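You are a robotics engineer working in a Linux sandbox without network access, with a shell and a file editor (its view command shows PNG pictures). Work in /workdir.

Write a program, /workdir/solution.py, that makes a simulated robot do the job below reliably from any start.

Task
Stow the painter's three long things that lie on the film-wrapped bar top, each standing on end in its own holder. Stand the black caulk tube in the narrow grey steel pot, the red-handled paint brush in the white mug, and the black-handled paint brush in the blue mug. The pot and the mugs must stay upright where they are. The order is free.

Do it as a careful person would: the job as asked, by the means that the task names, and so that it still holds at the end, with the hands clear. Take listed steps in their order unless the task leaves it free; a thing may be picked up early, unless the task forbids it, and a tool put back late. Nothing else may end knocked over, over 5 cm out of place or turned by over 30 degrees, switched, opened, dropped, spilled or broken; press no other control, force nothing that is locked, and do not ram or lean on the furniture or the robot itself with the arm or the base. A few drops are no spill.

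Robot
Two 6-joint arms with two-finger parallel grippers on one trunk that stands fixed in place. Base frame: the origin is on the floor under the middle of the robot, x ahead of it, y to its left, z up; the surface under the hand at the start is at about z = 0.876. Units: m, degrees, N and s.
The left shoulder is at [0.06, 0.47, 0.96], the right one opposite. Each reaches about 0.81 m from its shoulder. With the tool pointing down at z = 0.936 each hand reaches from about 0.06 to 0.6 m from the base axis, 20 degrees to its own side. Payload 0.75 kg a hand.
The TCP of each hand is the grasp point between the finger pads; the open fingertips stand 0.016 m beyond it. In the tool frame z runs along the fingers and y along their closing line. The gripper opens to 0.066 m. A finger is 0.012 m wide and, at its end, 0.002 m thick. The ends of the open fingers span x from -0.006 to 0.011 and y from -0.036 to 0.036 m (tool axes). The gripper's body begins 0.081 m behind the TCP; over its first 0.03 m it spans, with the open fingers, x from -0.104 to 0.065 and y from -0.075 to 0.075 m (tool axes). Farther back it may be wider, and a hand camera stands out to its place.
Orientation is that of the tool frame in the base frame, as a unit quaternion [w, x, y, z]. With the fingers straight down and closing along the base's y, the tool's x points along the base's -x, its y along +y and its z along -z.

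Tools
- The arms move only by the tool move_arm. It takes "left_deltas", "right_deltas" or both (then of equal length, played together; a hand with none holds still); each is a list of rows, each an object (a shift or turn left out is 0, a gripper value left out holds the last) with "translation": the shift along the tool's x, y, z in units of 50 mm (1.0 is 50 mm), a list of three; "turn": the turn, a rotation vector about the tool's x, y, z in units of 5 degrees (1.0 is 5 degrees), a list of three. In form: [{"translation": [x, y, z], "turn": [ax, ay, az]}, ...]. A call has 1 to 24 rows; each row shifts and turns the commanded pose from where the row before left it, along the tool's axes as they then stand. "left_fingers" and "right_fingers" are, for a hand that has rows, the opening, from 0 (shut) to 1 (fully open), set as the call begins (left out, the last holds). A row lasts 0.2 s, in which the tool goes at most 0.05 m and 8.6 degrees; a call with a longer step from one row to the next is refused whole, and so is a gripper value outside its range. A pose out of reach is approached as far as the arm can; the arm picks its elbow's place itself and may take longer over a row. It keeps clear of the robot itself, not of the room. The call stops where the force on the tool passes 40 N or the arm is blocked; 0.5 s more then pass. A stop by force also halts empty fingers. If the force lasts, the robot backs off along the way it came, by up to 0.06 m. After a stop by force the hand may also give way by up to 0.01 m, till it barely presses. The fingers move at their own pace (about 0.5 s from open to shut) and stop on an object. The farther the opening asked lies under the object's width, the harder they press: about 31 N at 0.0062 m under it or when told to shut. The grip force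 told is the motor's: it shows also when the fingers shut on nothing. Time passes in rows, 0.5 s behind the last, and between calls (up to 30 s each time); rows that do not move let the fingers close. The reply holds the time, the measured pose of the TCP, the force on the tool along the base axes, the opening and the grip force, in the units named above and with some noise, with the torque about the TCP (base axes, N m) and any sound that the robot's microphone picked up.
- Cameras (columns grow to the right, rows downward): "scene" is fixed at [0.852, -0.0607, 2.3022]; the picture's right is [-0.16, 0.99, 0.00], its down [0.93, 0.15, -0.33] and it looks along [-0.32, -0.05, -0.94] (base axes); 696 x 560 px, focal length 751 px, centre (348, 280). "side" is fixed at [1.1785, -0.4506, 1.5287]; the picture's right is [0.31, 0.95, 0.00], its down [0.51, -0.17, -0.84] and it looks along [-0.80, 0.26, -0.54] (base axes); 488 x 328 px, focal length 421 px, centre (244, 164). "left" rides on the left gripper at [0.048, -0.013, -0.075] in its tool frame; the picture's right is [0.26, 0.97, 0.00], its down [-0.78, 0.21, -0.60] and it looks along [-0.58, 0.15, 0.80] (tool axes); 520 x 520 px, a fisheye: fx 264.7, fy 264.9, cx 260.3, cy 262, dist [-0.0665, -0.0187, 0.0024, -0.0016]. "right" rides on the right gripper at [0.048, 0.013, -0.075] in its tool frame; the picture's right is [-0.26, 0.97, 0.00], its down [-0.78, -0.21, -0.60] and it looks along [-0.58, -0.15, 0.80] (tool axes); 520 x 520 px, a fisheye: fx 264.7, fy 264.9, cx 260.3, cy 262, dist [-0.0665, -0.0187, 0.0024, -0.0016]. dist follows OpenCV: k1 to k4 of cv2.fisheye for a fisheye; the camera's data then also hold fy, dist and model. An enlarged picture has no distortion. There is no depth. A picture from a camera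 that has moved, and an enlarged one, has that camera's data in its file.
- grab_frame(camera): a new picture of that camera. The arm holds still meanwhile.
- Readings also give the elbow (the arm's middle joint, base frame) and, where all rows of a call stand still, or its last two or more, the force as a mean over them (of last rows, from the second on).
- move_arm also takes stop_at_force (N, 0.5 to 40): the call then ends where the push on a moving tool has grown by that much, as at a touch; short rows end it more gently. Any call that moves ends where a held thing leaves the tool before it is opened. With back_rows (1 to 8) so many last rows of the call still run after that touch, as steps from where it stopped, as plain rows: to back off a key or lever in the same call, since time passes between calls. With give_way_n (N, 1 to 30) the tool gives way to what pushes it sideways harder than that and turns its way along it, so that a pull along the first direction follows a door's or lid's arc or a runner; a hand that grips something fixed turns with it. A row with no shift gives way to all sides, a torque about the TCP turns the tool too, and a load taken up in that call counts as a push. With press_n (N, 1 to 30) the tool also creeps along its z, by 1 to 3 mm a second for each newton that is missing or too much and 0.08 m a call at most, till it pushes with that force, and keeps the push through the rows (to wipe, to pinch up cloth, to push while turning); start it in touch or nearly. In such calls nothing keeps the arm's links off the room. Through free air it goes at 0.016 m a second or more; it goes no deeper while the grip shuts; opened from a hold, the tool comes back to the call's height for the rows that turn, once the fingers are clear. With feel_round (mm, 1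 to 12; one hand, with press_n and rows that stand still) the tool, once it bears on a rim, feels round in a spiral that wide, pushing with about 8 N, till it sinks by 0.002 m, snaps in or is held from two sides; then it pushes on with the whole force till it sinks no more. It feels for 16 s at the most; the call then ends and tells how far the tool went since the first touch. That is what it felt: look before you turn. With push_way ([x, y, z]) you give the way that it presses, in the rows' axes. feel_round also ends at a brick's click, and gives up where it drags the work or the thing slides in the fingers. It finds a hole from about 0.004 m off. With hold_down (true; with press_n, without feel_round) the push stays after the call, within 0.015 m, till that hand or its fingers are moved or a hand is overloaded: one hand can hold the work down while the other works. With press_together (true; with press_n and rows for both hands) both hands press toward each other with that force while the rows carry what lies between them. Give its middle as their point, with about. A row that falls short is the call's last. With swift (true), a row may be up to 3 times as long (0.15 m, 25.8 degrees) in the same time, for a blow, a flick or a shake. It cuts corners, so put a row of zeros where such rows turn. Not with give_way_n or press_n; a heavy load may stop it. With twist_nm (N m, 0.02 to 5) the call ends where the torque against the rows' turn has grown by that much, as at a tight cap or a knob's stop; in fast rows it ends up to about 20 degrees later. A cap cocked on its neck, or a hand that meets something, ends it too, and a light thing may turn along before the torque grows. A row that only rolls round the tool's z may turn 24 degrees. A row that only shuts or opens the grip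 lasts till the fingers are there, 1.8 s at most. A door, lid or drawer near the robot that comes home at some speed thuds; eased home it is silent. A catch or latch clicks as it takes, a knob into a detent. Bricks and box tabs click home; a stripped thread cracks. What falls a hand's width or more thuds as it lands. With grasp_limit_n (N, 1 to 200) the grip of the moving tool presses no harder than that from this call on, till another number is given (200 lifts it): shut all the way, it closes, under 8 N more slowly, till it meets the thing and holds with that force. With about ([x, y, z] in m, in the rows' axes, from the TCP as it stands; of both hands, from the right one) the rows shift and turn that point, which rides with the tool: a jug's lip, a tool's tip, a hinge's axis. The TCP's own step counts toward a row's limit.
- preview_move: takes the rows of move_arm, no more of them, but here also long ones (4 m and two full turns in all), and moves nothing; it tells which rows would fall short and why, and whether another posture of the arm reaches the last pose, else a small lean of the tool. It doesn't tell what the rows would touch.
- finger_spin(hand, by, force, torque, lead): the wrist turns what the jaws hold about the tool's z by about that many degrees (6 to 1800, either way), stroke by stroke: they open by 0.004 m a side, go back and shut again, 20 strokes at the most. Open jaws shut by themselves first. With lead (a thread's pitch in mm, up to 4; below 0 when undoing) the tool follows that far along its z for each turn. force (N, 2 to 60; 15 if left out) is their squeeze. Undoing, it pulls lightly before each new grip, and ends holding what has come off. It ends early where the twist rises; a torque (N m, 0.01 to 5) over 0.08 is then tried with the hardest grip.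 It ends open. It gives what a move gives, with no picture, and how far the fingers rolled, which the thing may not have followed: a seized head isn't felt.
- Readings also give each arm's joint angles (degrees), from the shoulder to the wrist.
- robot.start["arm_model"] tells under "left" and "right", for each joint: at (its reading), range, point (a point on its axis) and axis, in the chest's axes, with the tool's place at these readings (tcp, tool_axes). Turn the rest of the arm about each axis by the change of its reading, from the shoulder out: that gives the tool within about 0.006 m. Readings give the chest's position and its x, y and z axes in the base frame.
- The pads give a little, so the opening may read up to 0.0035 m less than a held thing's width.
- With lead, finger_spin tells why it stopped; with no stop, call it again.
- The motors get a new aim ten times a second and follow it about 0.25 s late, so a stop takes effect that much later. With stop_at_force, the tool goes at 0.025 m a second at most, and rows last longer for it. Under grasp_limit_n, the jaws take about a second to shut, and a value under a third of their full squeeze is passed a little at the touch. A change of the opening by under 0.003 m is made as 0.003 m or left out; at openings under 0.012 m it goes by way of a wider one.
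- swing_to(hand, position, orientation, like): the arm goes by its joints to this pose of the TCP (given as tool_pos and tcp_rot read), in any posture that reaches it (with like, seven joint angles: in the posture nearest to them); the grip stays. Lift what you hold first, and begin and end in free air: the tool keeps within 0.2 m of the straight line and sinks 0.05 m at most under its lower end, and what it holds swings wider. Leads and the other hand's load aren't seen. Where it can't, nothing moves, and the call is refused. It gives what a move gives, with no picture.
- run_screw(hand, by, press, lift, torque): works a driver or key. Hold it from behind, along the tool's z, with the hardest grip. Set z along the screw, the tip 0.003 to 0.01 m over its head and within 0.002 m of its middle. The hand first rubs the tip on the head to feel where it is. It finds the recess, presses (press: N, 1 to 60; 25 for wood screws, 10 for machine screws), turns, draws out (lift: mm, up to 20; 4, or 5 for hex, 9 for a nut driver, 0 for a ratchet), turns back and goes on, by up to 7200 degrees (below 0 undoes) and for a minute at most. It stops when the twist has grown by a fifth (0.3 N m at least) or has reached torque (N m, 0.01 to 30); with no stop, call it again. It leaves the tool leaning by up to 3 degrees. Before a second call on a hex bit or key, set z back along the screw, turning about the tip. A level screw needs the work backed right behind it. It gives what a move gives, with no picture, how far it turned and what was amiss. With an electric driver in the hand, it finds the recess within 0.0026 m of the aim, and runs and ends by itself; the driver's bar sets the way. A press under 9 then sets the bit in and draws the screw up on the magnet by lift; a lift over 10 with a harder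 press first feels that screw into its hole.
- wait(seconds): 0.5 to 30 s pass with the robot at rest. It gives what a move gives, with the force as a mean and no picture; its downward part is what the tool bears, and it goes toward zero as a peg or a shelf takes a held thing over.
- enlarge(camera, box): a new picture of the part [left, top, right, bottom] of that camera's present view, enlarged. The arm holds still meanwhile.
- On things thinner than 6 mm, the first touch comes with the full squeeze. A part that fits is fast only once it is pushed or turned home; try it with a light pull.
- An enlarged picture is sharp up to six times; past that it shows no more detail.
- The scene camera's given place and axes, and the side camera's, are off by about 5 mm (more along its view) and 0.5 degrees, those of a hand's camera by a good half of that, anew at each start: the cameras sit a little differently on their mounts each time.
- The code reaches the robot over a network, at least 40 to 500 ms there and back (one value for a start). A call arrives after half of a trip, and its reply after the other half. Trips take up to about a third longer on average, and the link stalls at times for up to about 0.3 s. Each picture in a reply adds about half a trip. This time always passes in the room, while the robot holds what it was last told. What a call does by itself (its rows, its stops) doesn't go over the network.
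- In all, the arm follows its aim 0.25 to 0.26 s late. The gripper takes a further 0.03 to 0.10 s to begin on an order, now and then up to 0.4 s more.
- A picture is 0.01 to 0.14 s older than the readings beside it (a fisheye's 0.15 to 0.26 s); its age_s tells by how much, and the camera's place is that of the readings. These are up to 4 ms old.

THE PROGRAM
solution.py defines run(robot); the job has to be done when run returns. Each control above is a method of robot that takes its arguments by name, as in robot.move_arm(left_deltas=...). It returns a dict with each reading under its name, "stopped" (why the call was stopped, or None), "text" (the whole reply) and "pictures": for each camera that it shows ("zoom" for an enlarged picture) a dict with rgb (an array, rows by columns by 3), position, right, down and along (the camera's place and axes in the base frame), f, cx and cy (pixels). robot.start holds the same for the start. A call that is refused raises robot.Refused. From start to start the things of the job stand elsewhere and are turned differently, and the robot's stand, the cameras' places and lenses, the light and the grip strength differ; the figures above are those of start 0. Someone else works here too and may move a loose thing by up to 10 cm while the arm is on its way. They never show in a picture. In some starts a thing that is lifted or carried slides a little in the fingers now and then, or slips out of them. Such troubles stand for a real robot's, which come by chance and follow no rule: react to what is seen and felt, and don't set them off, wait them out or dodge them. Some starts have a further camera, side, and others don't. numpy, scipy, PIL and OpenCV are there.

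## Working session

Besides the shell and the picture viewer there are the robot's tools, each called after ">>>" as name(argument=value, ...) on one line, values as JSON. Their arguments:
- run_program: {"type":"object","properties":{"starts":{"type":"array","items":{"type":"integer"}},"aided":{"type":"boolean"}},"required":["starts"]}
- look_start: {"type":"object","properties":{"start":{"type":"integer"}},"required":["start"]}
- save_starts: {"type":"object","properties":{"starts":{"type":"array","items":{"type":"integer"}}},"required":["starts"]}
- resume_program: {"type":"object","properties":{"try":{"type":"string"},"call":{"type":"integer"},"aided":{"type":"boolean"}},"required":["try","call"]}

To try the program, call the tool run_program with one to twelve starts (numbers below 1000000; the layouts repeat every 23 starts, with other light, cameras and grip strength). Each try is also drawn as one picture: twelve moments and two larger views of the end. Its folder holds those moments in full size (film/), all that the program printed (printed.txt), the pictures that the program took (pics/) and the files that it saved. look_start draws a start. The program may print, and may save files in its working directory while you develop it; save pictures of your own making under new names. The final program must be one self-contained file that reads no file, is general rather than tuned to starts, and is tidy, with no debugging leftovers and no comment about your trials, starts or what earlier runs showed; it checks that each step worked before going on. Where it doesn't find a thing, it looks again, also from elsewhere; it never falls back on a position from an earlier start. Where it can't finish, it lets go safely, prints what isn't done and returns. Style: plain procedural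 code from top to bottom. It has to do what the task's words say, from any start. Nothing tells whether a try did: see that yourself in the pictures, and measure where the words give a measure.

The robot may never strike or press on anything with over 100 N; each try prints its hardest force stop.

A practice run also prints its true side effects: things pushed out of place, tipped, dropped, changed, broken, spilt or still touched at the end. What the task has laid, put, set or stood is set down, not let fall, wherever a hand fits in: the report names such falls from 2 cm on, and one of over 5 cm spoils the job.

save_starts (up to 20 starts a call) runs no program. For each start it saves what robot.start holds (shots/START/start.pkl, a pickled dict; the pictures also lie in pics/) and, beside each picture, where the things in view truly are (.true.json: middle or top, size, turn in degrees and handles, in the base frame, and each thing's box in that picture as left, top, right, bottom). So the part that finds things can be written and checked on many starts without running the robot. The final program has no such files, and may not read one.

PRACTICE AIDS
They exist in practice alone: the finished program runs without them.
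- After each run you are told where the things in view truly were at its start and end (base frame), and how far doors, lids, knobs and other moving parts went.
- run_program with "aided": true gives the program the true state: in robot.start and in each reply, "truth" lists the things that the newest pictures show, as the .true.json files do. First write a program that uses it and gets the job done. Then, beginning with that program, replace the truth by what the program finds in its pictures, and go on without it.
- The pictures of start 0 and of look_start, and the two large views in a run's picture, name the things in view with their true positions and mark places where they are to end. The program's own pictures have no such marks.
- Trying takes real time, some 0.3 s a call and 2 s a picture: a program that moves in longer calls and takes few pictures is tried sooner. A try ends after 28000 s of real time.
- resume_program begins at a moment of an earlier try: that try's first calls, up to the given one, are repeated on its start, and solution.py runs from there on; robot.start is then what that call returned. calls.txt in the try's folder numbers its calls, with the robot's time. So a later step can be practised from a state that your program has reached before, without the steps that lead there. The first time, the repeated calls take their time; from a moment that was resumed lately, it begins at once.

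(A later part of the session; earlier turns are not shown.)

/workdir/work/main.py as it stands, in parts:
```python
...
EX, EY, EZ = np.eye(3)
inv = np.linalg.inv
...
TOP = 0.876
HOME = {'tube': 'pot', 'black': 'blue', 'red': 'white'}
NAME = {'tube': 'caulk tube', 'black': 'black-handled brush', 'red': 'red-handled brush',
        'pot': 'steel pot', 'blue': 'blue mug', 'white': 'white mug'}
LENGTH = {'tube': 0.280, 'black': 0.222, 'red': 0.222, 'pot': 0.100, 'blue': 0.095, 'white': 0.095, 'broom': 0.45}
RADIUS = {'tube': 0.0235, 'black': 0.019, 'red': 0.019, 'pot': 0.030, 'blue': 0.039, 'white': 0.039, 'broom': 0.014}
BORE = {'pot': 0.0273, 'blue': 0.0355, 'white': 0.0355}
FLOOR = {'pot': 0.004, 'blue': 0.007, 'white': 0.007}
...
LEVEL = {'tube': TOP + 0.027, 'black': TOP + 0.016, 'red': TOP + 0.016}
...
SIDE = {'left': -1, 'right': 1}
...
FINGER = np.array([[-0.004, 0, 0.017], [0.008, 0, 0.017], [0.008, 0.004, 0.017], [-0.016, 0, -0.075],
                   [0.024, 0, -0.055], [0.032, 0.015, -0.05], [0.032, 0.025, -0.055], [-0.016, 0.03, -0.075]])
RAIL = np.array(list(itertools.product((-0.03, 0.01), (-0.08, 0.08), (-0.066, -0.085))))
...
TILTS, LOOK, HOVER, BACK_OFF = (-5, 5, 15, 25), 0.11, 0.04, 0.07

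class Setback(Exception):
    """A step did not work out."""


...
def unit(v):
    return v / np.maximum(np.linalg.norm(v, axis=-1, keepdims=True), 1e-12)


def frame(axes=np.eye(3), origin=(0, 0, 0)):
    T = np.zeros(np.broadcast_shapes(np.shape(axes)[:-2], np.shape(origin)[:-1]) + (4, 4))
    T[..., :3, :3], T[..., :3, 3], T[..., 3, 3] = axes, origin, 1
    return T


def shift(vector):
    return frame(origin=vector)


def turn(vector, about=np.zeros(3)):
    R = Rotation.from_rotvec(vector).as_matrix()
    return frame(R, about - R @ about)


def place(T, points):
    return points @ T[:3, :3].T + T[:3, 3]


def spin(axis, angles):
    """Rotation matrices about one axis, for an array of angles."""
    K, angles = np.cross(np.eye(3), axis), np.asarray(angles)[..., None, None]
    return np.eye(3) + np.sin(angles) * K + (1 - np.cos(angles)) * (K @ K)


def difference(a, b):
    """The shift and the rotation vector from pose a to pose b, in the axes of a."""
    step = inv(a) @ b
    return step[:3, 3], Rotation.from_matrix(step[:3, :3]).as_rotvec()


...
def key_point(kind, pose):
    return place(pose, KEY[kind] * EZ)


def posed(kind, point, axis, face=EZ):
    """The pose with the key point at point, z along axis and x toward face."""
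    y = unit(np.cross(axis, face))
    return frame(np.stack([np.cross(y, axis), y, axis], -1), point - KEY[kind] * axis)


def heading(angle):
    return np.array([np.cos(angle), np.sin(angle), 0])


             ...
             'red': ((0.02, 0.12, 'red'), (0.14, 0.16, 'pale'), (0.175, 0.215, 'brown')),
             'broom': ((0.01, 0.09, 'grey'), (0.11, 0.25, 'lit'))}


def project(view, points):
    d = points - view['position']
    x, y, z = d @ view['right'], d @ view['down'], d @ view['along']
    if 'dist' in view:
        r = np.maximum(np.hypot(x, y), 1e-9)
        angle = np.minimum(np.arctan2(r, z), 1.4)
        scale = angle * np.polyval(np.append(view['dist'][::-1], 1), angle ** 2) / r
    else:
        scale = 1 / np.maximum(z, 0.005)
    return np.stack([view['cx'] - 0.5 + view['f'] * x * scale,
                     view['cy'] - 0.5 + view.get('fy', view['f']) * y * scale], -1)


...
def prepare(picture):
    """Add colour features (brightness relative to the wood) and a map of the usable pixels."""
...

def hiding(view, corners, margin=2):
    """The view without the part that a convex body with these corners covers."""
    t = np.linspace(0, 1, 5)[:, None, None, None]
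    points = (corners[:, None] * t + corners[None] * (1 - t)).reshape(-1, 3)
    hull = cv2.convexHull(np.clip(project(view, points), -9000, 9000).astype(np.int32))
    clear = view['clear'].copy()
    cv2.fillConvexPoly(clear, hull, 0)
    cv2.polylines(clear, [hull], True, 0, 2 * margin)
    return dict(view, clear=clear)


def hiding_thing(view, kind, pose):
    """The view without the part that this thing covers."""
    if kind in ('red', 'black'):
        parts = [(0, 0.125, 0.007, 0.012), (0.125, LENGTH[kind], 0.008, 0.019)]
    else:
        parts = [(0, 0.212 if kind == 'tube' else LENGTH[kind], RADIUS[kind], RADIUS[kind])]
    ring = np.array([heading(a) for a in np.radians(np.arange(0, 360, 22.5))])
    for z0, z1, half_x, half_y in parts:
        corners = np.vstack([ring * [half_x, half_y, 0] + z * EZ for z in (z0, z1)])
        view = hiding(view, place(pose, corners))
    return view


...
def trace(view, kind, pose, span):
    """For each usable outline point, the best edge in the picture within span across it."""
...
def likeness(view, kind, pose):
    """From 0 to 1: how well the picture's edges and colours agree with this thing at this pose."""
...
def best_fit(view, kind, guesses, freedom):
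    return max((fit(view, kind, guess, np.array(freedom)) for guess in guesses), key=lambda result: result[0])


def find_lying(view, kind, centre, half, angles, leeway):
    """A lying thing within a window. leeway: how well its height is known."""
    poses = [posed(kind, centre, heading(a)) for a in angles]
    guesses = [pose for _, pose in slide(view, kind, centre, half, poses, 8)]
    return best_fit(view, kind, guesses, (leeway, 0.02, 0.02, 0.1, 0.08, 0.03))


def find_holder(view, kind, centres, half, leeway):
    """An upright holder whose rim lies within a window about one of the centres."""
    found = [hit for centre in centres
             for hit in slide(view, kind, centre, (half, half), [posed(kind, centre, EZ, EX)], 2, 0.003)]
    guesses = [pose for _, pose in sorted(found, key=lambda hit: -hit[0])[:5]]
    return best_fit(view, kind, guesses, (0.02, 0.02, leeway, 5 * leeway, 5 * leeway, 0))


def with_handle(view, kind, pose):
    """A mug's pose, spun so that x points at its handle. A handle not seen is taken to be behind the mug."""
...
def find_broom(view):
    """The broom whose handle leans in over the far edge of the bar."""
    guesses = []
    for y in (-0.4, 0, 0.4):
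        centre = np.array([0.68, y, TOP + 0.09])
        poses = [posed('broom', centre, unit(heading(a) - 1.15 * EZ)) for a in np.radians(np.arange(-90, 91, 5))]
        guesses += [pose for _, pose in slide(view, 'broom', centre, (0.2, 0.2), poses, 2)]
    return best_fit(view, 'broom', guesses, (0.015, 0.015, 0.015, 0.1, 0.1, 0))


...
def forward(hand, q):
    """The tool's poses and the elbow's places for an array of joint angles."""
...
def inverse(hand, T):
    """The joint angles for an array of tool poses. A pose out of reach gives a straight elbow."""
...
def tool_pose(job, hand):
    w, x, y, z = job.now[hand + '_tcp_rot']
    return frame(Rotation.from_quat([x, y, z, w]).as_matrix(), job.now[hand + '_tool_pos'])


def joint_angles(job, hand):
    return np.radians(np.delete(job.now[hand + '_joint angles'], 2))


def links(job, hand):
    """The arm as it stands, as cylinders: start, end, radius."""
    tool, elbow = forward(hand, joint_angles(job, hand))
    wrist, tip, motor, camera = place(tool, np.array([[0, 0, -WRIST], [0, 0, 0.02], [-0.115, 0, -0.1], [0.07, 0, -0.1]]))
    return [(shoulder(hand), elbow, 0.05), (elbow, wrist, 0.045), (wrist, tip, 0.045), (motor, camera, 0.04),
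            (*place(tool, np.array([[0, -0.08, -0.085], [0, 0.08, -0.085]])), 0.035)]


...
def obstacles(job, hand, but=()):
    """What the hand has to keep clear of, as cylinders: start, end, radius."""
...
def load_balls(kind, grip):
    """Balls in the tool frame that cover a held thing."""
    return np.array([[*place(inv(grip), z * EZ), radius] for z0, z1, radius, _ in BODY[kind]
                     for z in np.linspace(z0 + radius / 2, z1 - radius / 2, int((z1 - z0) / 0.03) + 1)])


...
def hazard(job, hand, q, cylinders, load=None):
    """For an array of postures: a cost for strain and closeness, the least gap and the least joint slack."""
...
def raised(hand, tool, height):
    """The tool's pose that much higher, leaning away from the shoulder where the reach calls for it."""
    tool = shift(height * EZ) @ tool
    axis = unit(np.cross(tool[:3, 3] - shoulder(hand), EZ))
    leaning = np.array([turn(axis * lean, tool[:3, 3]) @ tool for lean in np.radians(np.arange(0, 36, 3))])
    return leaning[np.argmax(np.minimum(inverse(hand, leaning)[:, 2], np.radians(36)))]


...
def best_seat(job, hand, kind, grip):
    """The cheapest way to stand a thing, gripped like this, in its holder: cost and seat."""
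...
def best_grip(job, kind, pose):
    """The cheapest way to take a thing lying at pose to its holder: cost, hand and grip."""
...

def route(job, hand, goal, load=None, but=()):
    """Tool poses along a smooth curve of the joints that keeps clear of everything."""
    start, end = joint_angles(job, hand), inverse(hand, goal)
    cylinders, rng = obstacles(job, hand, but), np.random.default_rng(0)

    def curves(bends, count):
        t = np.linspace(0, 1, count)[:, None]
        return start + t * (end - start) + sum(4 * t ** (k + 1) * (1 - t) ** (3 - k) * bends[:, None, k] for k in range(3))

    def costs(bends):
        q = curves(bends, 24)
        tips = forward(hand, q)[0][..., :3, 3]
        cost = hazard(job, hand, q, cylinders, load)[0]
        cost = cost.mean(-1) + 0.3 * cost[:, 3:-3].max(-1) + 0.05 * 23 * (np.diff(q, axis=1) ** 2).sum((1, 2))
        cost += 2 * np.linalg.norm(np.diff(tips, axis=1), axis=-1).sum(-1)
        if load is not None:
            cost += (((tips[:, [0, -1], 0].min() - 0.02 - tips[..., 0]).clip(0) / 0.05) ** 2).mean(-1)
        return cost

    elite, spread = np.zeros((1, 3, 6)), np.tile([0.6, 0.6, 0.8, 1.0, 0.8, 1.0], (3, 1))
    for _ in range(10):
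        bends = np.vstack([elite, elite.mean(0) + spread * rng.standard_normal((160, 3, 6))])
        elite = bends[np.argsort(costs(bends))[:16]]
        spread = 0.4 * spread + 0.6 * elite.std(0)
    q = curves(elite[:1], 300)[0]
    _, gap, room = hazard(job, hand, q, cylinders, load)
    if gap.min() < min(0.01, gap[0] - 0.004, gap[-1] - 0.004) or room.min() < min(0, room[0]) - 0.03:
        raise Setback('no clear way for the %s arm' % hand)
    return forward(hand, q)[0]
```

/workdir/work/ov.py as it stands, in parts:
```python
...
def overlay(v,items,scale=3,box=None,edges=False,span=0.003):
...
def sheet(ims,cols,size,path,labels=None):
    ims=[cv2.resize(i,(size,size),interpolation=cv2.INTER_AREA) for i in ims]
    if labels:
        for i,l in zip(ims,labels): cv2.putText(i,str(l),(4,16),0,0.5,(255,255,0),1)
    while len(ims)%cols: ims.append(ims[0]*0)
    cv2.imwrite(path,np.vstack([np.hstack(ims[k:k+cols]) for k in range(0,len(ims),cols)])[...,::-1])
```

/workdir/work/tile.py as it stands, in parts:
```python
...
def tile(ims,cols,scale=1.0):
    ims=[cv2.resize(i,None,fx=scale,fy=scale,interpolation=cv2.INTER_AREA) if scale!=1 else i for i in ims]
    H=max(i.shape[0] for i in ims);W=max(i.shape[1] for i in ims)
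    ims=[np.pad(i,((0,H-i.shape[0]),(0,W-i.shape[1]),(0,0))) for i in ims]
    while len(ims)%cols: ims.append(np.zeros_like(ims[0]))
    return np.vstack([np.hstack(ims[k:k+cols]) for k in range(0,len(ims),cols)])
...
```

```bash
cd /workdir/work; python3 - <<'E'
s=open('main.py').read()
s=s.replace("centre = np.array([0.68, y, TOP + 0.09])","centre = np.array([0.68, y, TOP + 0.1])")
a=s.index('def route(')
s=s[:a]+'''def route(job, hand, goal, load=None, but=()):
    """Tool poses along a smooth curve of the joints that keeps clear of everything."""
    start, end = joint_angles(job, hand), inverse(hand, goal)
    cylinders, rng = obstacles(job, hand, but), np.random.default_rng(0)
    _, gaps, rooms = hazard(job, hand, np.array([start, end]), cylinders, load)
    least_gap, least_room = min(0.02, gaps.min() - 0.002), min(0, rooms[0])

    def curves(bends, count):
        t = (1 - np.cos(np.linspace(0, np.pi, count)[:, None])) / 2
        return start + t * (end - start) + sum(4 * t ** (k + 1) * (1 - t) ** (3 - k) * bends[:, None, k] for k in range(3))

    def costs(bends):
        q = curves(bends, 30)
        tips = forward(hand, q)[0][..., :3, 3]
        cost, gap, _ = hazard(job, hand, q, cylinders, load)
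        cost = cost.mean(-1) + 0.3 * cost[:, 6:-6].max(-1) + 300 * (least_gap - gap.min(-1)).clip(0)
        cost += 1.2 * (np.diff(q, axis=1) ** 2).sum((1, 2)) + 2 * np.linalg.norm(np.diff(tips, axis=1), axis=-1).sum(-1)
        if load is not None:
            cost += (((tips[:, [0, -1], 0].min() - 0.02 - tips[..., 0]).clip(0) / 0.05) ** 2).mean(-1)
        return cost

    for width in (0.5, 1, 1.5):
        elite, spread = np.zeros((1, 3, 6)), width * np.tile([0.6, 0.6, 0.8, 1.0, 0.8, 1.0], (3, 1))
        for _ in range(10):
            bends = np.vstack([elite, elite.mean(0) + spread * rng.standard_normal((160, 3, 6))])
            elite = bends[np.argsort(costs(bends))[:16]]
            spread = 0.4 * spread + 0.6 * elite.std(0)
        q = curves(elite[:1], 300)[0]
        _, gap, room = hazard(job, hand, q, cylinders, load)
        if gap.min() > least_gap - 0.003 and room.min() > least_room - 0.03:
            return forward(hand, q)[0]
    raise Setback('no clear way for the %s arm' % hand)


# ---------------------------------------------------------------- moving

def follow(job, hand, poses, pace=1.0, **options):
    """Move along poses that begin where the tool stands. Tells whether a touch ended the move."""
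    steps = [difference(a, b) for a, b in zip(poses, poses[1:])]
    effort = np.cumsum([0] + [max(np.linalg.norm(d) / 0.025, np.linalg.norm(w) / 0.1) for d, w in steps]) / pace
    marks = np.searchsorted(effort, np.linspace(0, effort[-1], int(effort[-1]) + 2))
    steps = [difference(poses[a], poses[b]) for a, b in zip(marks, marks[1:])]
    rows = [{'translation': (d / 0.05).tolist(), 'turn': (np.degrees(w) / 5).tolist()} for d, w in steps] + [STILL]
    for first in range(0, len(rows), 24):
        job.now = job.robot.move_arm(**{hand + '_deltas': rows[first:first + 24]}, **options)
        if job.now['stopped'] and 'stop_at_force' in options:
            return True
        if job.now['stopped']:
            raise Setback('the %s arm was stopped: %s' % (hand, job.now['stopped']))
    return False


def move(job, hand, goal, pace=1.0, **options):
    """Move straight to goal."""
    start = tool_pose(job, hand)
    d, w = difference(start, goal)
    return follow(job, hand, [start @ shift(t * d) @ turn(t * w) for t in np.linspace(0, 1, 80)], pace, **options)


def settle(job, hand, goal, tolerance=0.002):
    """Move straight to goal and take up what the soft joints fall short by."""
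    for _ in range(3):
        d, w = difference(tool_pose(job, hand), goal)
        if np.linalg.norm(d) < tolerance and np.linalg.norm(w) < 8 * tolerance:
            return
        move(job, hand, goal, 0.6)
    if np.linalg.norm(difference(tool_pose(job, hand), goal)[0]) > 0.012:
        raise Setback('the %s hand did not get where it should' % hand)


def travel(job, hand, goal, load=None, but=()):
    follow(job, hand, route(job, hand, goal, load, but))
    settle(job, hand, goal, 0.008)


def set_fingers(job, hand, opening):
    job.now = job.robot.move_arm(**{hand + '_deltas': [STILL] * 4, hand + '_fingers': opening})


def park(job, hand):
    """Bring the hand back over the robot's own platform, out of the cameras' way."""
    goal = frame(spin(EZ, SIDE[hand]) @ np.diag([-1, 1, -1]), (0.14, -0.2 * SIDE[hand], 1.1))
    if np.linalg.norm(difference(tool_pose(job, hand), goal)[0]) > 0.03:
        travel(job, hand, goal)


# ---------------------------------------------------------------- looking

def grab(job, camera):
    job.now = job.robot.grab_frame(camera=camera)
    return prepare(job.now['pictures'][camera])


def hand_view(job, hand):
    """A picture from the hand's camera, less what the gripper itself covers."""
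    view, tool = grab(job, hand), tool_pose(job, hand)
    finger = FINGER + job.now[hand + '_width'] / 2 * EY
    for corners in (finger, finger * [1, -1, 1], RAIL):
        view = hiding(view, place(tool, corners), 4)
    return view


def fixed_view(job, camera):
    """A picture from a fixed camera, less what the arms cover."""
    view = grab(job, camera)
    if camera == 'scene':
        view['position'] = view['position'] + job.offset
    cube = np.array(list(itertools.product((-0.8, 0.8), repeat=3)))
    for a, b, radius in links(job, 'left') + links(job, 'right'):
        view = hiding(view, np.vstack([a + radius * cube, b + radius * cube]))
    return view


def search_near(view, kind, pose, half, leeway):
    """Look for a thing within half of where it was."""
    if kind in BORE:
        return find_holder(view, kind, [key_point(kind, pose)], half, leeway)
    angles = np.arctan2(pose[1, 2], pose[0, 2]) + np.radians(np.arange(-12, 13, 4))
    return find_lying(view, kind, key_point(kind, pose), (half, half), angles, leeway)


def search_bar(view, kind):
    """Look for a thing anywhere on the bar."""
    if kind in BORE:
        centres = [np.array([x, y, TOP + 0.003 + LENGTH[kind]])
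                   for x in np.arange(0.3, 0.8, 0.14) for y in np.arange(-0.63, 0.64, 0.14)]
        return find_holder(view, kind, centres, 0.07, 0.003)
    return find_lying(view, kind, np.array([0.52, 0, LEVEL[kind]]), (0.28, 0.68), np.radians(np.arange(0, 360, 4)), 0.003)


def survey(job, view):
    """Bring the places of the things up to date. Returns those that are no longer where they were."""
    before, lost = dict(job.poses), []
    for kind in job.stowed + job.held:
        view = hiding_thing(view, kind, job.poses[kind])
    kinds = [kind for kind in ('blue', 'white', 'pot', 'tube', 'red', 'black') if kind not in job.stowed + job.held]
    for kind in sorted(kinds, key=lambda kind: kind not in before) + lost:
        pass
    return []
'''
s=s.replace('''

class Setback''','''STILL = {'translation': [0, 0, 0]}


class Setback''')
a=s.index('def survey(')
s=s[:a]+'''def survey(job, view):
    """Bring the places of the things up to date. Returns those that are no longer where they were."""
    def note(kind, pose):
        job.poses[kind] = with_handle(view, kind, pose) if kind in ('blue', 'white') else pose
        return hiding_thing(view, kind, pose)

    for kind in job.stowed + job.held:
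        view = hiding_thing(view, kind, job.poses[kind])
    before, missing = dict(job.poses), []
    for kind in ('blue', 'white', 'pot', 'tube', 'red', 'black'):
        if kind in job.stowed + job.held:
            continue
        if kind not in before:
            missing.append(kind)
        elif trace(view, kind, before[kind], 0.002)['usable'].mean() > 0.65:
            score, pose = search_near(view, kind, before[kind], 0.02, 0.003)
            if score > SURE:
                view = note(kind, pose)
            else:
                missing.append(kind)
    for kind in missing:
        score, pose = search_bar(view, kind)
        if score > SURE:
            view = note(kind, pose)
    if 'broom' not in job.poses:
        score, pose = find_broom(view)
        if score > SURE:
            job.poses['broom'] = pose
    return [kind for kind in before if np.linalg.norm(before[kind][:3, 3] - job.poses[kind][:3, 3]) > 0.015]


def correct_scene(job, kind, pose):
    """The hand's camera has found a thing at pose: put the scene camera's error right by it."""
    error = (key_point(kind, pose) - key_point(kind, job.poses[kind])) * [1, 1, 0]
    if np.linalg.norm(job.offset + error) < 0.04:
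        job.offset = job.offset + error
        job.poses = {other: shift(error) @ job.poses[other] for other in job.poses}


def see_held(job, view, hand, kind, grip):
    """The grip as it is now: the thing may have slid or swung between the fingers."""
    tool, freedom = tool_pose(job, hand), (0.004, 0.003, 0.008, 0.02, 0.08, 0.02)
    score, pose = best_fit(view, kind, [tool @ inv(grip)], freedom)
    if score < 0.6:
        guesses = [tool @ turn(swing * EY) @ inv(grip) @ shift(slid * EZ)
                   for swing in np.radians(np.arange(-40, 41, 8)) for slid in (-0.03, -0.015, 0, 0.015, 0.03)]
        score, pose = best_fit(view, kind, guesses, freedom)
    job.poses[kind] = pose
    return inv(pose) @ tool


# ---------------------------------------------------------------- the steps

def holds(job, hand, kind):
    return abs(job.now[hand + '_width'] - 2 * RADIUS[kind] + 0.002) < 0.007


def pick(job, hand, kind, grip):
    """Take a lying thing and lift it. Returns the grip as it came out."""
    pose = job.poses[kind]
    travel(job, hand, raised(hand, pose @ grip, LOOK))
    if survey(job, fixed_view(job, 'scene')):
        raise Setback('something on the bar was moved')
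    for half, height in ((0.05, 0.06), (0.025, 0.028), (0.015, 0.028)):
        score, pose = search_near(hand_view(job, hand), kind, pose, half, 0.012)
        if score < 0.3:
            raise Setback('the %s is not where it was' % NAME[kind])
        pose = posed(kind, key_point(kind, pose), unit(pose[:3, 2] * [1, 1, 0]))
        settle(job, hand, raised(hand, pose @ grip, height))
    correct_scene(job, kind, pose)
    move(job, hand, pose @ grip, 0.3, stop_at_force=20)
    set_fingers(job, hand, 0)
    if not holds(job, hand, kind):
        raise Setback('the fingers missed the %s' % NAME[kind])
    job.held = [kind]
    tool, load = tool_pose(job, hand), load_balls(kind, grip)
    lifts = np.array([raised(hand, shift(aside * heading(a)) @ tool, 0.05)
                      for aside in (0, 0.012) for a in np.radians(np.arange(0, 360, 45))])
    move(job, hand, lifts[hazard(job, hand, inverse(hand, lifts), obstacles(job, hand, [kind]), load)[0].argmin()], 0.4)
    if not holds(job, hand, kind):
        raise Setback('the %s slipped out' % NAME[kind])
    return see_held(job, hand_view(job, hand), hand, kind, grip)


def insert(job, hand, kind, grip):
    """Carry a held thing over its holder and lower it till it stands on the bottom."""
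    holder = HOME[kind]
    survey(job, fixed_view(job, 'scene'))
    cost, seat = best_seat(job, hand, kind, grip)
    if not np.isfinite(cost):
        raise Setback('the %s is out of reach' % NAME[holder])
    pose, depth = shift(job.poses[holder][:3, 3]), LENGTH[holder] - FLOOR[holder]
    travel(job, hand, shift((depth + HOVER) * EZ) @ pose @ seat @ grip, load_balls(kind, grip), [kind])
    for half, wanted in ((0.05, depth + 0.03), (0.02, depth + 0.015), (0.01, depth + 0.008), (0.01, depth + 0.008),
                         (0.01, depth - 0.03), (0.01, 0.03), (0.01, 0.01)):
        view = hand_view(job, hand)
        grip = see_held(job, view, hand, kind, grip)
        score, pose = search_near(hiding_thing(view, kind, job.poses[kind]), holder, pose, half, 0.012)
        if score < 0.3:
            raise Setback('the %s is not where it was' % NAME[holder])
        height = (inv(pose) @ job.poses[kind])[2, 3] - seat[2, 3]
        settle(job, hand, shift((wanted - height) * EZ) @ pose @ shift(height * EZ) @ seat @ grip)
    move(job, hand, shift(-0.02 * EZ) @ tool_pose(job, hand), 0.15, stop_at_force=8)
    hand_view(job, hand)
    set_fingers(job, hand, 1)
    job.held, job.stowed = [], job.stowed + [kind]
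    job.poses[kind] = shift(job.poses[holder][:3, 3]) @ seat
    move(job, hand, tool_pose(job, hand) @ shift(-BACK_OFF * EZ), 0.5)
    hand_view(job, hand)


def run(robot):
    job = SimpleNamespace(robot=robot, now=robot.start, poses={}, offset=np.zeros(3), held=[], stowed=[])
    for kind in HOME:
        for hand in SIDE:
            park(job, hand)
        survey(job, fixed_view(job, 'scene'))
        cost, hand, grip = best_grip(job, kind, job.poses[kind])
        grip = pick(job, hand, kind, grip)
        insert(job, hand, kind, grip)
    for hand in SIDE:
        park(job, hand)
'''
s=s.replace('''def project(view''','''SURE = 0.48


def project(view''').replace("'lit'))}\n\n\nSURE","'lit'))}\n# The likeness from which on a thing counts as found.\nSURE")
open('main.py','w').write(s)
E
cat > harness.py <<'E'


# ======================= development harness
import pickle as _pickle, traceback as _tb
_LOG = []
def _f(x, n=1): return np.array2string(np.round(np.asarray(x, float), n), separator=',').replace(' ', '')
def _pp(kind, p): return '%s ax%s' % (_f(key_point(kind, p) * 1000, 0), _f(p[:3, 2], 3))
class _R:
    def __init__(s, r): s.r, s.start, s.Refused, s.n, s.pic = r, r.start, r.Refused, 0, 0
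    def __getattr__(s, name):
        def f(**kw):
            out = getattr(s.r, name)(**kw); s.n += 1
            _LOG.append(('call', s.n, name, kw, {k: v for k, v in out.items() if k != 'pictures'},
                         {c: {k: (cv2.imencode('.png', v)[1] if k == 'rgb' else v) for k, v in p.items()} for c, p in out.get('pictures', {}).items()}))
            if name == 'move_arm':
                h = 'left' if 'left_deltas' in kw else 'right'
                extra = {k: v for k, v in kw.items() if 'deltas' not in k}
                if extra or out['stopped'] or 'reach' in out['text'] or _VERBOSE:
                    print('  #%d t%.0f %s rows %d %s pos %s F %s w %.4f %s %s' % (s.n, out['time_s'], h, len(kw[h + '_deltas']), extra, _f(np.array(out[h + '_tool_pos']) * 1000), _f(out[h + '_force'], 0), out[h + '_width'], out['stopped'] or '', [l for l in out['text'].split('\n') if 'reach' in l] or ''))
            elif name == 'grab_frame': print('  #%d picture %s' % (s.n, kw['camera']))
            return out
        return f
_VERBOSE = False
def _wrap(name, show):
    g = globals().get(name)
    if g is None: return
    def f(*a, **k):
        out = g(*a, **k)
        try: show(a, out)
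        except Exception as e: print('show', name, repr(e))
        return out
    globals()[name] = f
def _s1(a, o):
    _LOG.append(('fit', a[1], o[0], o[1])); print('    near %s %.2f %s' % (a[1], o[0], _pp(a[1], o[1])))
_wrap('search_near', _s1)
_wrap('search_bar', lambda a, o: print('    bar %s %.2f %s' % (a[1], o[0], _pp(a[1], o[1]))))
_wrap('find_broom', lambda a, o: print('    broom %.2f %s' % (o[0], _pp('broom', o[1]))))
def _s2(a, g):
    p = a[0].poses[a[3]]; sc = likeness(a[1], a[3], p); _LOG.append(('held', a[3], sc, p))
    print('    held %s %.2f tcp in thing %s tilt %.1f side %.1f foot %s ax %s' % (a[3], sc, _f(g[:3, 3] * 1000), np.degrees(np.arcsin(-g[2, 2])), np.degrees(np.arcsin(g[2, 1])), _f(p[:3, 3] * 1000), _f(p[:3, 2], 3)))
_wrap('see_held', _s2)
_wrap('best_grip', lambda a, o: print('PLAN %s cost %.2f %s tilt %.0f' % (a[1], o[0], o[1], np.degrees(np.arcsin(-o[2][2, 2])))))
_wrap('correct_scene', lambda a, o: print('    offset', _f(a[0].offset * 1000)))
def _s3(a, o):
    _LOG.append(('stand', a[2] if len(a) > 2 else None, o))
_run = run
def run(robot):
    try: _run(_R(robot))
    except Exception: _tb.print_exc(); print(_tb.format_exc())
    finally: _pickle.dump(_LOG, open('log.pkl', 'wb'))
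E
sed -i 's/^_VERBOSE = False/_VERBOSE = True/' harness.py
cat main.py harness.py > ../solution.py; python3 -c "
import sys; sys.path.insert(0,'..'); import solution"
```

```text
(no output)
```

>>> run_program(starts=[1], aided=true)

```text
start 1: the program ran to its end; ended at 7 s after 3 calls; force stops 0; side effects: none; picture: runs/005_start1/film.png
truly, at the start (base frame, m): latex caulk tube middle [0.49, -0.241, 0.903], turned 90.0 degrees; stick pot top [0.63, -0.401, 0.88], turned -83.0 degrees; sash brush middle [0.442, 0.15, 0.895], turned 180.0 degrees; mug top [0.49, 0.307, 0.883], turned 0.0 degrees; paint brush middle [0.439, 0.07, 0.895], turned -180.0 degrees; mug top [0.6, 0.06, 0.892], turned 0.0 degrees; mug middle [0.508, 0.307, 0.923], turned 0.0 degrees; mug middle [0.617, 0.06, 0.933], turned 0.0 degrees
truly, at the end (base frame, m): latex caulk tube middle [0.49, -0.241, 0.903], turned 90.0 degrees; stick pot top [0.63, -0.401, 0.88], turned -83.0 degrees; sash brush middle [0.442, 0.15, 0.895], turned 180.0 degrees; mug top [0.49, 0.307, 0.883], turned 0.0 degrees; paint brush middle [0.439, 0.07, 0.895], turned -180.0 degrees; mug top [0.6, 0.06, 0.892], turned 0.0 degrees; mug middle [0.508, 0.307, 0.923], turned 0.0 degrees
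  #1 t4 left rows 14 {} pos [141.,198.3,1097.8] F [4.,-13.,6.] w 0.0660  
  #2 t7 right rows 12 {} pos [141.4,-198.,1098.1] F [4.,13.,9.] w 0.0660  
  #3 picture scene
Traceback (most recent call last):
  File "solution.py", line 874, in run
    try: _run(_R(robot))
         ~~~~^^^^^^^^^^^
  File "solution.py", line 821, in run
    survey(job, fixed_view(job, 'scene'))
                ~~~~~~~~~~^^^^^^^^^^^^^^
  File "solution.py", line 683, in fixed_view
    for a, b, radius in links(job, 'left') + links(job, 'right'):
                        ~~~~~^^^^^^^^^^^^^
  File "solution.py", line 451, in links
    tool, elbow = forward(hand, joint_angles(job, hand))
                                ~~~~~~~~~~~~^^^^^^^^^^^
  File "solution.py", line 446, in joint_angles
    return np.radians(np.delete(job.now[hand + '_joint angles'], 2))
                                ~~~~~~~^^^^^^^^^^^^^^^^^^^^^^^^
KeyError: 'left_joint angles'
Traceback (most recent call last):
  File "solution.py", line 874, in run
    try: _run(_R(robot))
         ~~~~^^^^^^^^^^^
  File "solution.py", line 821, in run
    survey(job, fixed_view(job, 'scene'))
                ~~~~~~~~~~^^^^^^^^^^^^^^
  File "solution.py", line 683, in fixed_view
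    for a, b, radius in links(job, 'left') + links(job, 'right'):
                        ~~~~~^^^^^^^^^^^^^
  File "solution.py", line 451, in links
    tool, elbow = forward(hand, joint_angles(job, hand))
                                ~~~~~~~~~~~~^^^^^^^^^^^
  File "solution.py", line 446, in joint_angles
    return np.radians(np.delete(job.now[hand + '_joint angles'], 2))
                                ~~~~~~~^^^^^^^^^^^^^^^^^^^^^^^^
KeyError: 'left_joint angles'
```

```bash
cd /workdir/work; python3 - <<'E'
s=open('main.py').read()
s=s.replace('''    job.now = job.robot.grab_frame(camera=camera)
    return prepare(job.now['pictures'][camera])
''','''    return prepare(job.robot.grab_frame(camera=camera)['pictures'][camera])
''')
open('main.py','w').write(s)
E
cat main.py harness.py > ../solution.py; wc main.py; python3 -c "
import pickle; L=pickle.load(open('/workdir/runs/005_start1/log.pkl','rb')); print(L[-1][4])"
```

```text
  825  5719 41051 main.py
{'stopped': None, 'text': 'taken', 'taken': '', 'truth': [{'name': 'latex caulk tube', 'centre': [0.49, -0.241, 0.903], 'size': [0.048, 0.046, 0.28], 'yaw': 90.0, 'tilt': 93, 'foot_top_z': [0.873, 0.934]}, {'name': 'stick pot', 'top': [0.63, -0.401, 0.88], 'size': [0.04, 0.04], 'yaw': -83.0}, {'name': 'sash brush', 'centre': [0.442, 0.15, 0.895], 'size': [0.222, 0.038, 0.016], 'yaw': 180.0, 'tilt': 0, 'foot_top_z': [0.886, 0.903]}, {'name': 'mug', 'top': [0.49, 0.307, 0.883], 'size': [0.051, 0.051], 'yaw': 0.0}, {'name': 'paint brush', 'centre': [0.439, 0.07, 0.895], 'size': [0.222, 0.038, 0.016], 'yaw': -180.0, 'tilt': 0, 'foot_top_z': [0.886, 0.903]}, {'name': 'mug', 'top': [0.6, 0.06, 0.892], 'size': [0.051, 0.051], 'yaw': 0.0}, {'name': 'mug', 'centre': [0.508, 0.307, 0.923], 'size': [0.116, 0.078, 0.095], 'yaw':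 0.0, 'tilt': 0, 'foot_top_z': [0.876, 0.971], 'handles': [[0.562, 0.307, 0.931]]}]}
```

>>> run_program(starts=[1], aided=true)

```text
start 1: the program ran to its end; ended at 38 s after 21 calls; force stops 0; side effects: caulk photo is still touched; picture: runs/006_start1/film.png
truly, at the start (base frame, m): latex caulk tube middle [0.49, -0.241, 0.903], turned 90.0 degrees; stick pot top [0.63, -0.401, 0.88], turned -83.0 degrees; sash brush middle [0.442, 0.15, 0.895], turned 180.0 degrees; mug top [0.49, 0.307, 0.883], turned 0.0 degrees; paint brush middle [0.439, 0.07, 0.895], turned -180.0 degrees; mug top [0.6, 0.06, 0.892], turned 0.0 degrees; mug middle [0.508, 0.307, 0.923], turned 0.0 degrees; mug middle [0.617, 0.06, 0.933], turned 0.0 degrees
truly, at the end (base frame, m): latex caulk tube middle [0.627, -0.406, 1.147], turned -53.0 degrees; stick pot top [0.63, -0.401, 0.88], turned -83.0 degrees; sash brush middle [0.442, 0.15, 0.895], turned 180.0 degrees; mug top [0.49, 0.307, 0.883], turned 0.0 degrees; paint brush middle [0.439, 0.07, 0.895], turned -180.0 degrees; mug top [0.6, 0.06, 0.892], turned 0.0 degrees; stirrer pot middle [0.63, -0.401, 0.926], turned -83.0 degrees; mug middle [0.508, 0.307, 0.923], turned 0.0 degrees
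.] ax[-0.999,-0.,0.043]
  #6 picture right
    near tube 0.68 [493.,-237.,901.] ax[0.004,-0.999,-0.052]
  #7 t19 right rows 5 {} pos [498.,-232.7,966.1] F [4.,2.,7.] w 0.0660  
  #8 t20 right rows 2 {} pos [492.5,-236.8,953.3] F [9.,3.,6.] w 0.0660  
  #9 t21 right rows 2 {} pos [490.,-237.3,953.2] F [-12.,-4.,-6.] w 0.0660  
  #10 picture right
    near tube 0.62 [494.,-236.,901.] ax[0.009,-0.999,-0.053]
  #11 t22 right rows 3 {} pos [496.7,-234.1,938.1] F [4.,3.,7.] w 0.0660  
  #12 t23 right rows 2 {} pos [492.8,-235.4,926.8] F [4.,2.,8.] w 0.0660  
  #13 picture right
    near tube 0.70 [493.,-236.,900.] ax[-0.,-1.,-0.01]
    offset [-8.1,-7.,0.]
  #14 t26 right rows 5 {'stop_at_force': 20} pos [493.6,-235.6,898.9] F [5.,3.,7.] w 0.0660  
  #15 t27 right rows 4 {'right_fingers': 0} pos [493.8,-235.7,898.2] F [1.,-0.,6.] w 0.0434  
  #16 t29 right rows 7 {} pos [477.6,-239.4,918.2] F [-2.,-1.,-14.] w 0.0434  
  #17 picture right
    held tube 0.65 tcp in thing [-3.3,2.3,129.5] tilt 13.8 side -0.8 foot [478.5,-109.9,920.3] ax [0.012,-1.,0.008]
  #18 picture scene
    near blue 0.78 [597.,60.,977.] ax[-0.023,-0.004,1.]
    near white 0.77 [487.,300.,977.] ax[-0.008,-0.005,1.]
    near pot 0.72 [630.,-404.,974.] ax[0.01,-0.002,1.]
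    near red 0.86 [402.,146.,892.] ax[-0.999,-0.015,0.035]
    near black 0.65 [400.,68.,891.] ax[-0.999,-0.,0.043]
  #19 t36 right rows 20 {} pos [619.5,-408.5,1160.7] F [-17.,-7.,-10.] w 0.0434  
  #20 t38 right rows 3 {} pos [630.5,-407.3,1143.7] F [-24.,-11.,-11.] w 0.0434  
  #21 picture right
    held tube 0.69 tcp in thing [-3.7,2.4,129.4] tilt 12.9 side -0.5 foot [629.4,-400.8,1014.4] ax [0.006,-0.016,1.]
    near pot 0.00 [680.,-398.,974.] ax[-0.,-0.,1.]
Traceback (most recent call last):
  File "solution.py", line 873, in run
    try: _run(_R(robot))
         ~~~~^^^^^^^^^^^
  File "solution.py", line 823, in run
    insert(job, hand, kind, grip)
    ~~~~~~^^^^^^^^^^^^^^^^^^^^^^^
  File "solution.py", line 803, in insert
    raise Setback('the %s is not where it was' % NAME[holder])
<run_path>.Setback: the steel pot is not where it was
Traceback (most recent call last):
  File "solution.py", line 873, in run
    try: _run(_R(robot))
         ~~~~^^^^^^^^^^^
  File "solution.py", line 823, in run
    insert(job, hand, kind, grip)
    ~~~~~~^^^^^^^^^^^^^^^^^^^^^^^
  File "solution.py", line 803, in insert
    raise Setback('the %s is not where it was' % NAME[holder])
<run_path>.Setback: the steel pot is not where it was
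```

```bash
cd /workdir/work; cat > lg.py <<'E'
import pickle,sys,glob
from ov import *
def rundir(n): return glob.glob(f'/workdir/runs/{int(n):03d}_*')[0]
def read(n):
    """list of dicts: n, cam, view (masked), now, truth, fits"""
    L=pickle.load(open(rundir(n)+'/log.pkl','rb')); out=[]; now={}
    for e in L:
        if e[0]=='call':
            now={**now,**e[4]}
            for c,p in e[5].items():
                p=dict(p,rgb=cv2.imdecode(p['rgb'],1))
                out.append(dict(n=e[1],cam=c,pic=p,now=now,truth=e[4].get('truth'),fits=[]))
        elif out: out[-1]['fits'].append(e)
    return out
def job_of(e):
    class R:
        def grab_frame(s,camera): return {'pictures':{camera:e['pic']}}
    return SimpleNamespace(robot=R(),now=e['now'],poses={},offset=np.zeros(3),held=[],stowed=[])
def view_of(e):
    return hand_view(job_of(e),e['cam']) if e['cam'] in SIDE else fixed_view(job_of(e),e['cam'])
if __name__=='__main__':
    E=read(sys.argv[1]); want=[int(a) for a in sys.argv[4:]]
    ims=[];lab=[]
    for e in E:
        if (want and e['n'] not in want) or (not want and e['cam'] not in SIDE): continue
        ims.append(overlay(view_of(e),[(f[1],f[3],(0,255,0) if f[0]=='fit' else (255,0,255)) for f in e['fits']],2))
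        lab.append(f"{e['n']} "+' '.join(f'{f[1]} {f[2]:.2f}' for f in e['fits']))
    sheet(ims,int(sys.argv[2]),int(sys.argv[3]),'a.png',lab)
E
python3 lg.py 6 3 660
```

```text
(no output)
```

View /workdir/work/a.png

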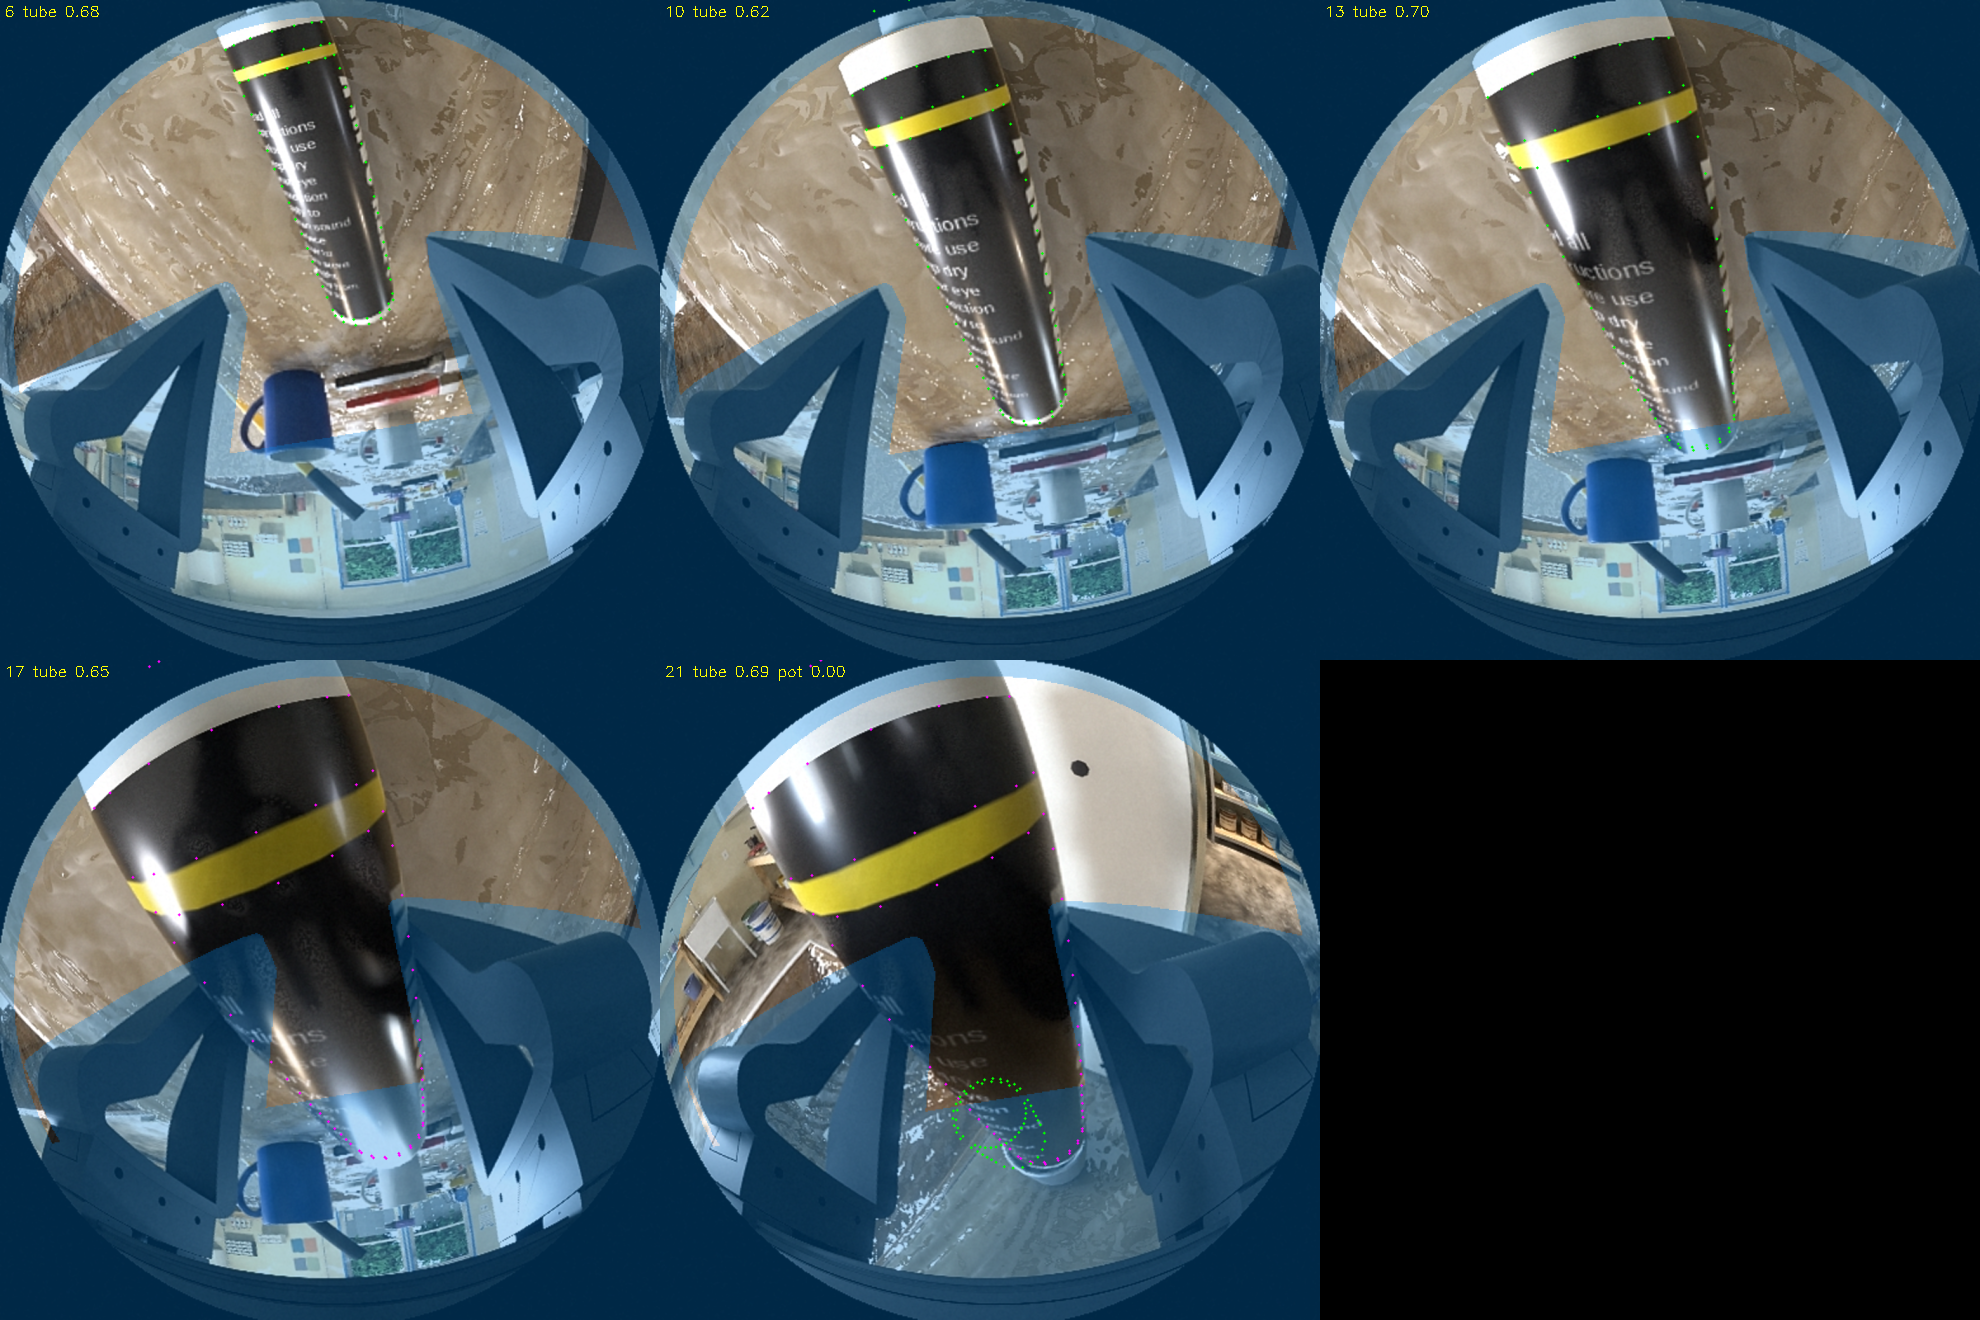

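```bash
cd /workdir/work; python3 - <<'E'
s=open('main.py').read()
a=s.index('def hiding(view'); b=s.index('def hiding_thing')
s=s[:a]+'''def hiding(view, corners, margin=2):
    """The view without the part that a convex body with these corners covers."""
    clear, middle, t = view['clear'].copy(), corners.mean(0), np.linspace(0, 1, 7)[:, None]
    pairs = np.array(list(itertools.combinations(corners, 2)))
    a, b = pairs[:, :1], pairs[:, 1:]
    fans = np.concatenate([middle + t * (a - middle), a + t * (b - a), b + t * (middle - b)], 1)
    covered = np.zeros(clear.shape, np.uint8)
    for fan in np.rint(np.clip(project(view, fans), -9000, 9000)).astype(np.int32):
        cv2.fillPoly(covered, [fan], 1)
    clear[cv2.dilate(covered, np.ones((2 * margin + 1,) * 2, np.uint8)) > 0] = 0
    return dict(view, clear=clear)


'''+s[b:]
s=s.replace('''def hand_view(job, hand):
    """A picture from the hand's camera, less what the gripper itself covers."""
    view, tool = grab(job, hand), tool_pose(job, hand)
    finger = FINGER + job.now[hand + '_width'] / 2 * EY
    for corners in (finger, finger * [1, -1, 1], RAIL):
        view = hiding(view, place(tool, corners), 4)
    return view
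''','''def without_gripper(job, hand, view):
    finger = FINGER + job.now[hand + '_width'] / 2 * EY
    for corners in (finger, finger * [1, -1, 1], RAIL):
        view = hiding(view, place(tool_pose(job, hand), corners), 3)
    return view


def hand_view(job, hand):
    """A picture from the hand's camera, less what the gripper itself covers."""
    return without_gripper(job, hand, grab(job, hand))


def close_view(job, hand, view, point, radius):
    """An enlarged part of the hand camera's view: what lies within radius of point."""
    half = radius * view['f'] / np.linalg.norm(point - view['position'])
    middle = np.clip(project(view, point), half, len(view['rgb']) - half)
    box = np.concatenate([middle - half, middle + half]).astype(int).tolist()
    return without_gripper(job, hand, prepare(job.robot.enlarge(camera=hand, box=box)['pictures']['zoom']))
''')
open('main.py','w').write(s)
E
cat > test1.py <<'E'
def run(robot):
    job = SimpleNamespace(robot=robot, now=robot.start, poses={}, offset=np.zeros(3), held=[], stowed=[])
    hand='right'; T=tool_pose(job,hand); rim=np.array([0.63,-0.401,0.976])
    fw=unit(T[:3,2]*[1,1,0]); sd=T[:3,1]
    for d in (0*fw, 0.05*sd, -0.05*sd, 0.045*fw, 0*fw, -0.03*EZ+[0.003,0.004,0]):
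        settle(job,hand,shift(d)@T)
        v=hand_view(job,hand)
        close_view(job,hand,v,rim-0.02*EZ,0.07)
E
cat main.py test1.py harness.py > ../solution.py
```

```text
(no output)
```

>>> resume_program(try="006_start1", call=20, aided=true)

```text
start 1: the program ran to its end; ended at 46 s after 11 calls; force stops 1, the hardest at 40 N; side effects: caulk photo is still touched; picture: runs/007_start1/film.png
truly, at the start (base frame, m): latex caulk tube middle [0.49, -0.241, 0.903], turned 90.0 degrees; stick pot top [0.63, -0.401, 0.88], turned -83.0 degrees; sash brush middle [0.442, 0.15, 0.895], turned 180.0 degrees; mug top [0.49, 0.307, 0.883], turned 0.0 degrees; paint brush middle [0.439, 0.07, 0.895], turned -180.0 degrees; mug top [0.6, 0.06, 0.892], turned 0.0 degrees; mug middle [0.508, 0.307, 0.923], turned 0.0 degrees; mug middle [0.617, 0.06, 0.933], turned 0.0 degrees
truly, at the end (base frame, m): latex caulk tube middle [0.672, -0.387, 1.118], turned -53.0 degrees; stick pot top [0.63, -0.401, 0.88], turned -83.0 degrees; sash brush middle [0.442, 0.15, 0.895], turned 180.0 degrees; mug top [0.49, 0.307, 0.883], turned 0.0 degrees; paint brush middle [0.439, 0.07, 0.895], turned -180.0 degrees; mug top [0.6, 0.06, 0.892], turned 0.0 degrees; stirrer pot middle [0.63, -0.401, 0.926], turned -83.0 degrees; mug middle [0.508, 0.307, 0.923], turned 0.0 degrees; switch plate middle [0.94, -0.277, 0.777], turned 180.0 degrees
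  #1 picture right
  #3 t40 right rows 5 {} pos [597.8,-435.3,1128.2] F [22.,11.,-1.] w 0.0434  
  #4 t41 right rows 3 {} pos [590.9,-437.8,1142.9] F [21.,11.,-0.] w 0.0434  
  #5 picture right
  #7 t43 right rows 8 {} pos [664.5,-380.5,1162.7] F [-31.,-17.,-16.] w 0.0434  
  #8 t44 right rows 3 {} pos [670.6,-377.2,1145.5] F [-31.,-16.,-14.] w 0.0434  
  #9 picture right
  #11 t46 right rows 6 {} pos [673.9,-389.6,1116.7] F [-30.,-14.,-13.] w 0.0434 stopped in row 3 (right hand): the force on the tool passed its limit at 40 N (the readings are from after the stop); the commanded pose is now the measured one 
Traceback (most recent call last):
  File "solution.py", line 894, in run
    try: _run(_R(robot))
         ~~~~^^^^^^^^^^^
  File "solution.py", line 844, in run
    settle(job,hand,shift(d)@T)
    ~~~~~~^^^^^^^^^^^^^^^^^^^^^
  File "solution.py", line 642, in settle
    move(job, hand, goal, 0.6)
    ~~~~^^^^^^^^^^^^^^^^^^^^^^
  File "solution.py", line 633, in move
    return follow(job, hand, [start @ shift(t * d) @ turn(t * w) for t in np.linspace(0, 1, 80)], pace, **options)
  File "solution.py", line 625, in follow
    raise Setback('the %s arm was stopped: %s' % (hand, job.now['stopped']))
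<run_path>.Setback: the right arm was stopped: stopped in row 3 (right hand): the force on the tool passed its limit at 40 N (the readings are from after the stop); the commanded pose is now the measured one
Traceback (most recent call last):
  File "solution.py", line 894, in run
    try: _run(_R(robot))
         ~~~~^^^^^^^^^^^
  File "solution.py", line 844, in run
    settle(job,hand,shift(d)@T)
    ~~~~~~^^^^^^^^^^^^^^^^^^^^^
  File "solution.py", line 642, in settle
    move(job, hand, goal, 0.6)
    ~~~~^^^^^^^^^^^^^^^^^^^^^^
  File "solution.py", line 633, in move
    return follow(job, hand, [start @ shift(t * d) @ turn(t * w) for t in np.linspace(0, 1, 80)], pace, **options)
  File "solution.py", line 625, in follow
    raise Setback('the %s arm was stopped: %s' % (hand, job.now['stopped']))
<run_path>.Setback: the right arm was stopped: stopped in row 3 (right hand): the force on the tool passed its limit at 40 N (the readings are from after the stop); the commanded pose is now the measured one
```

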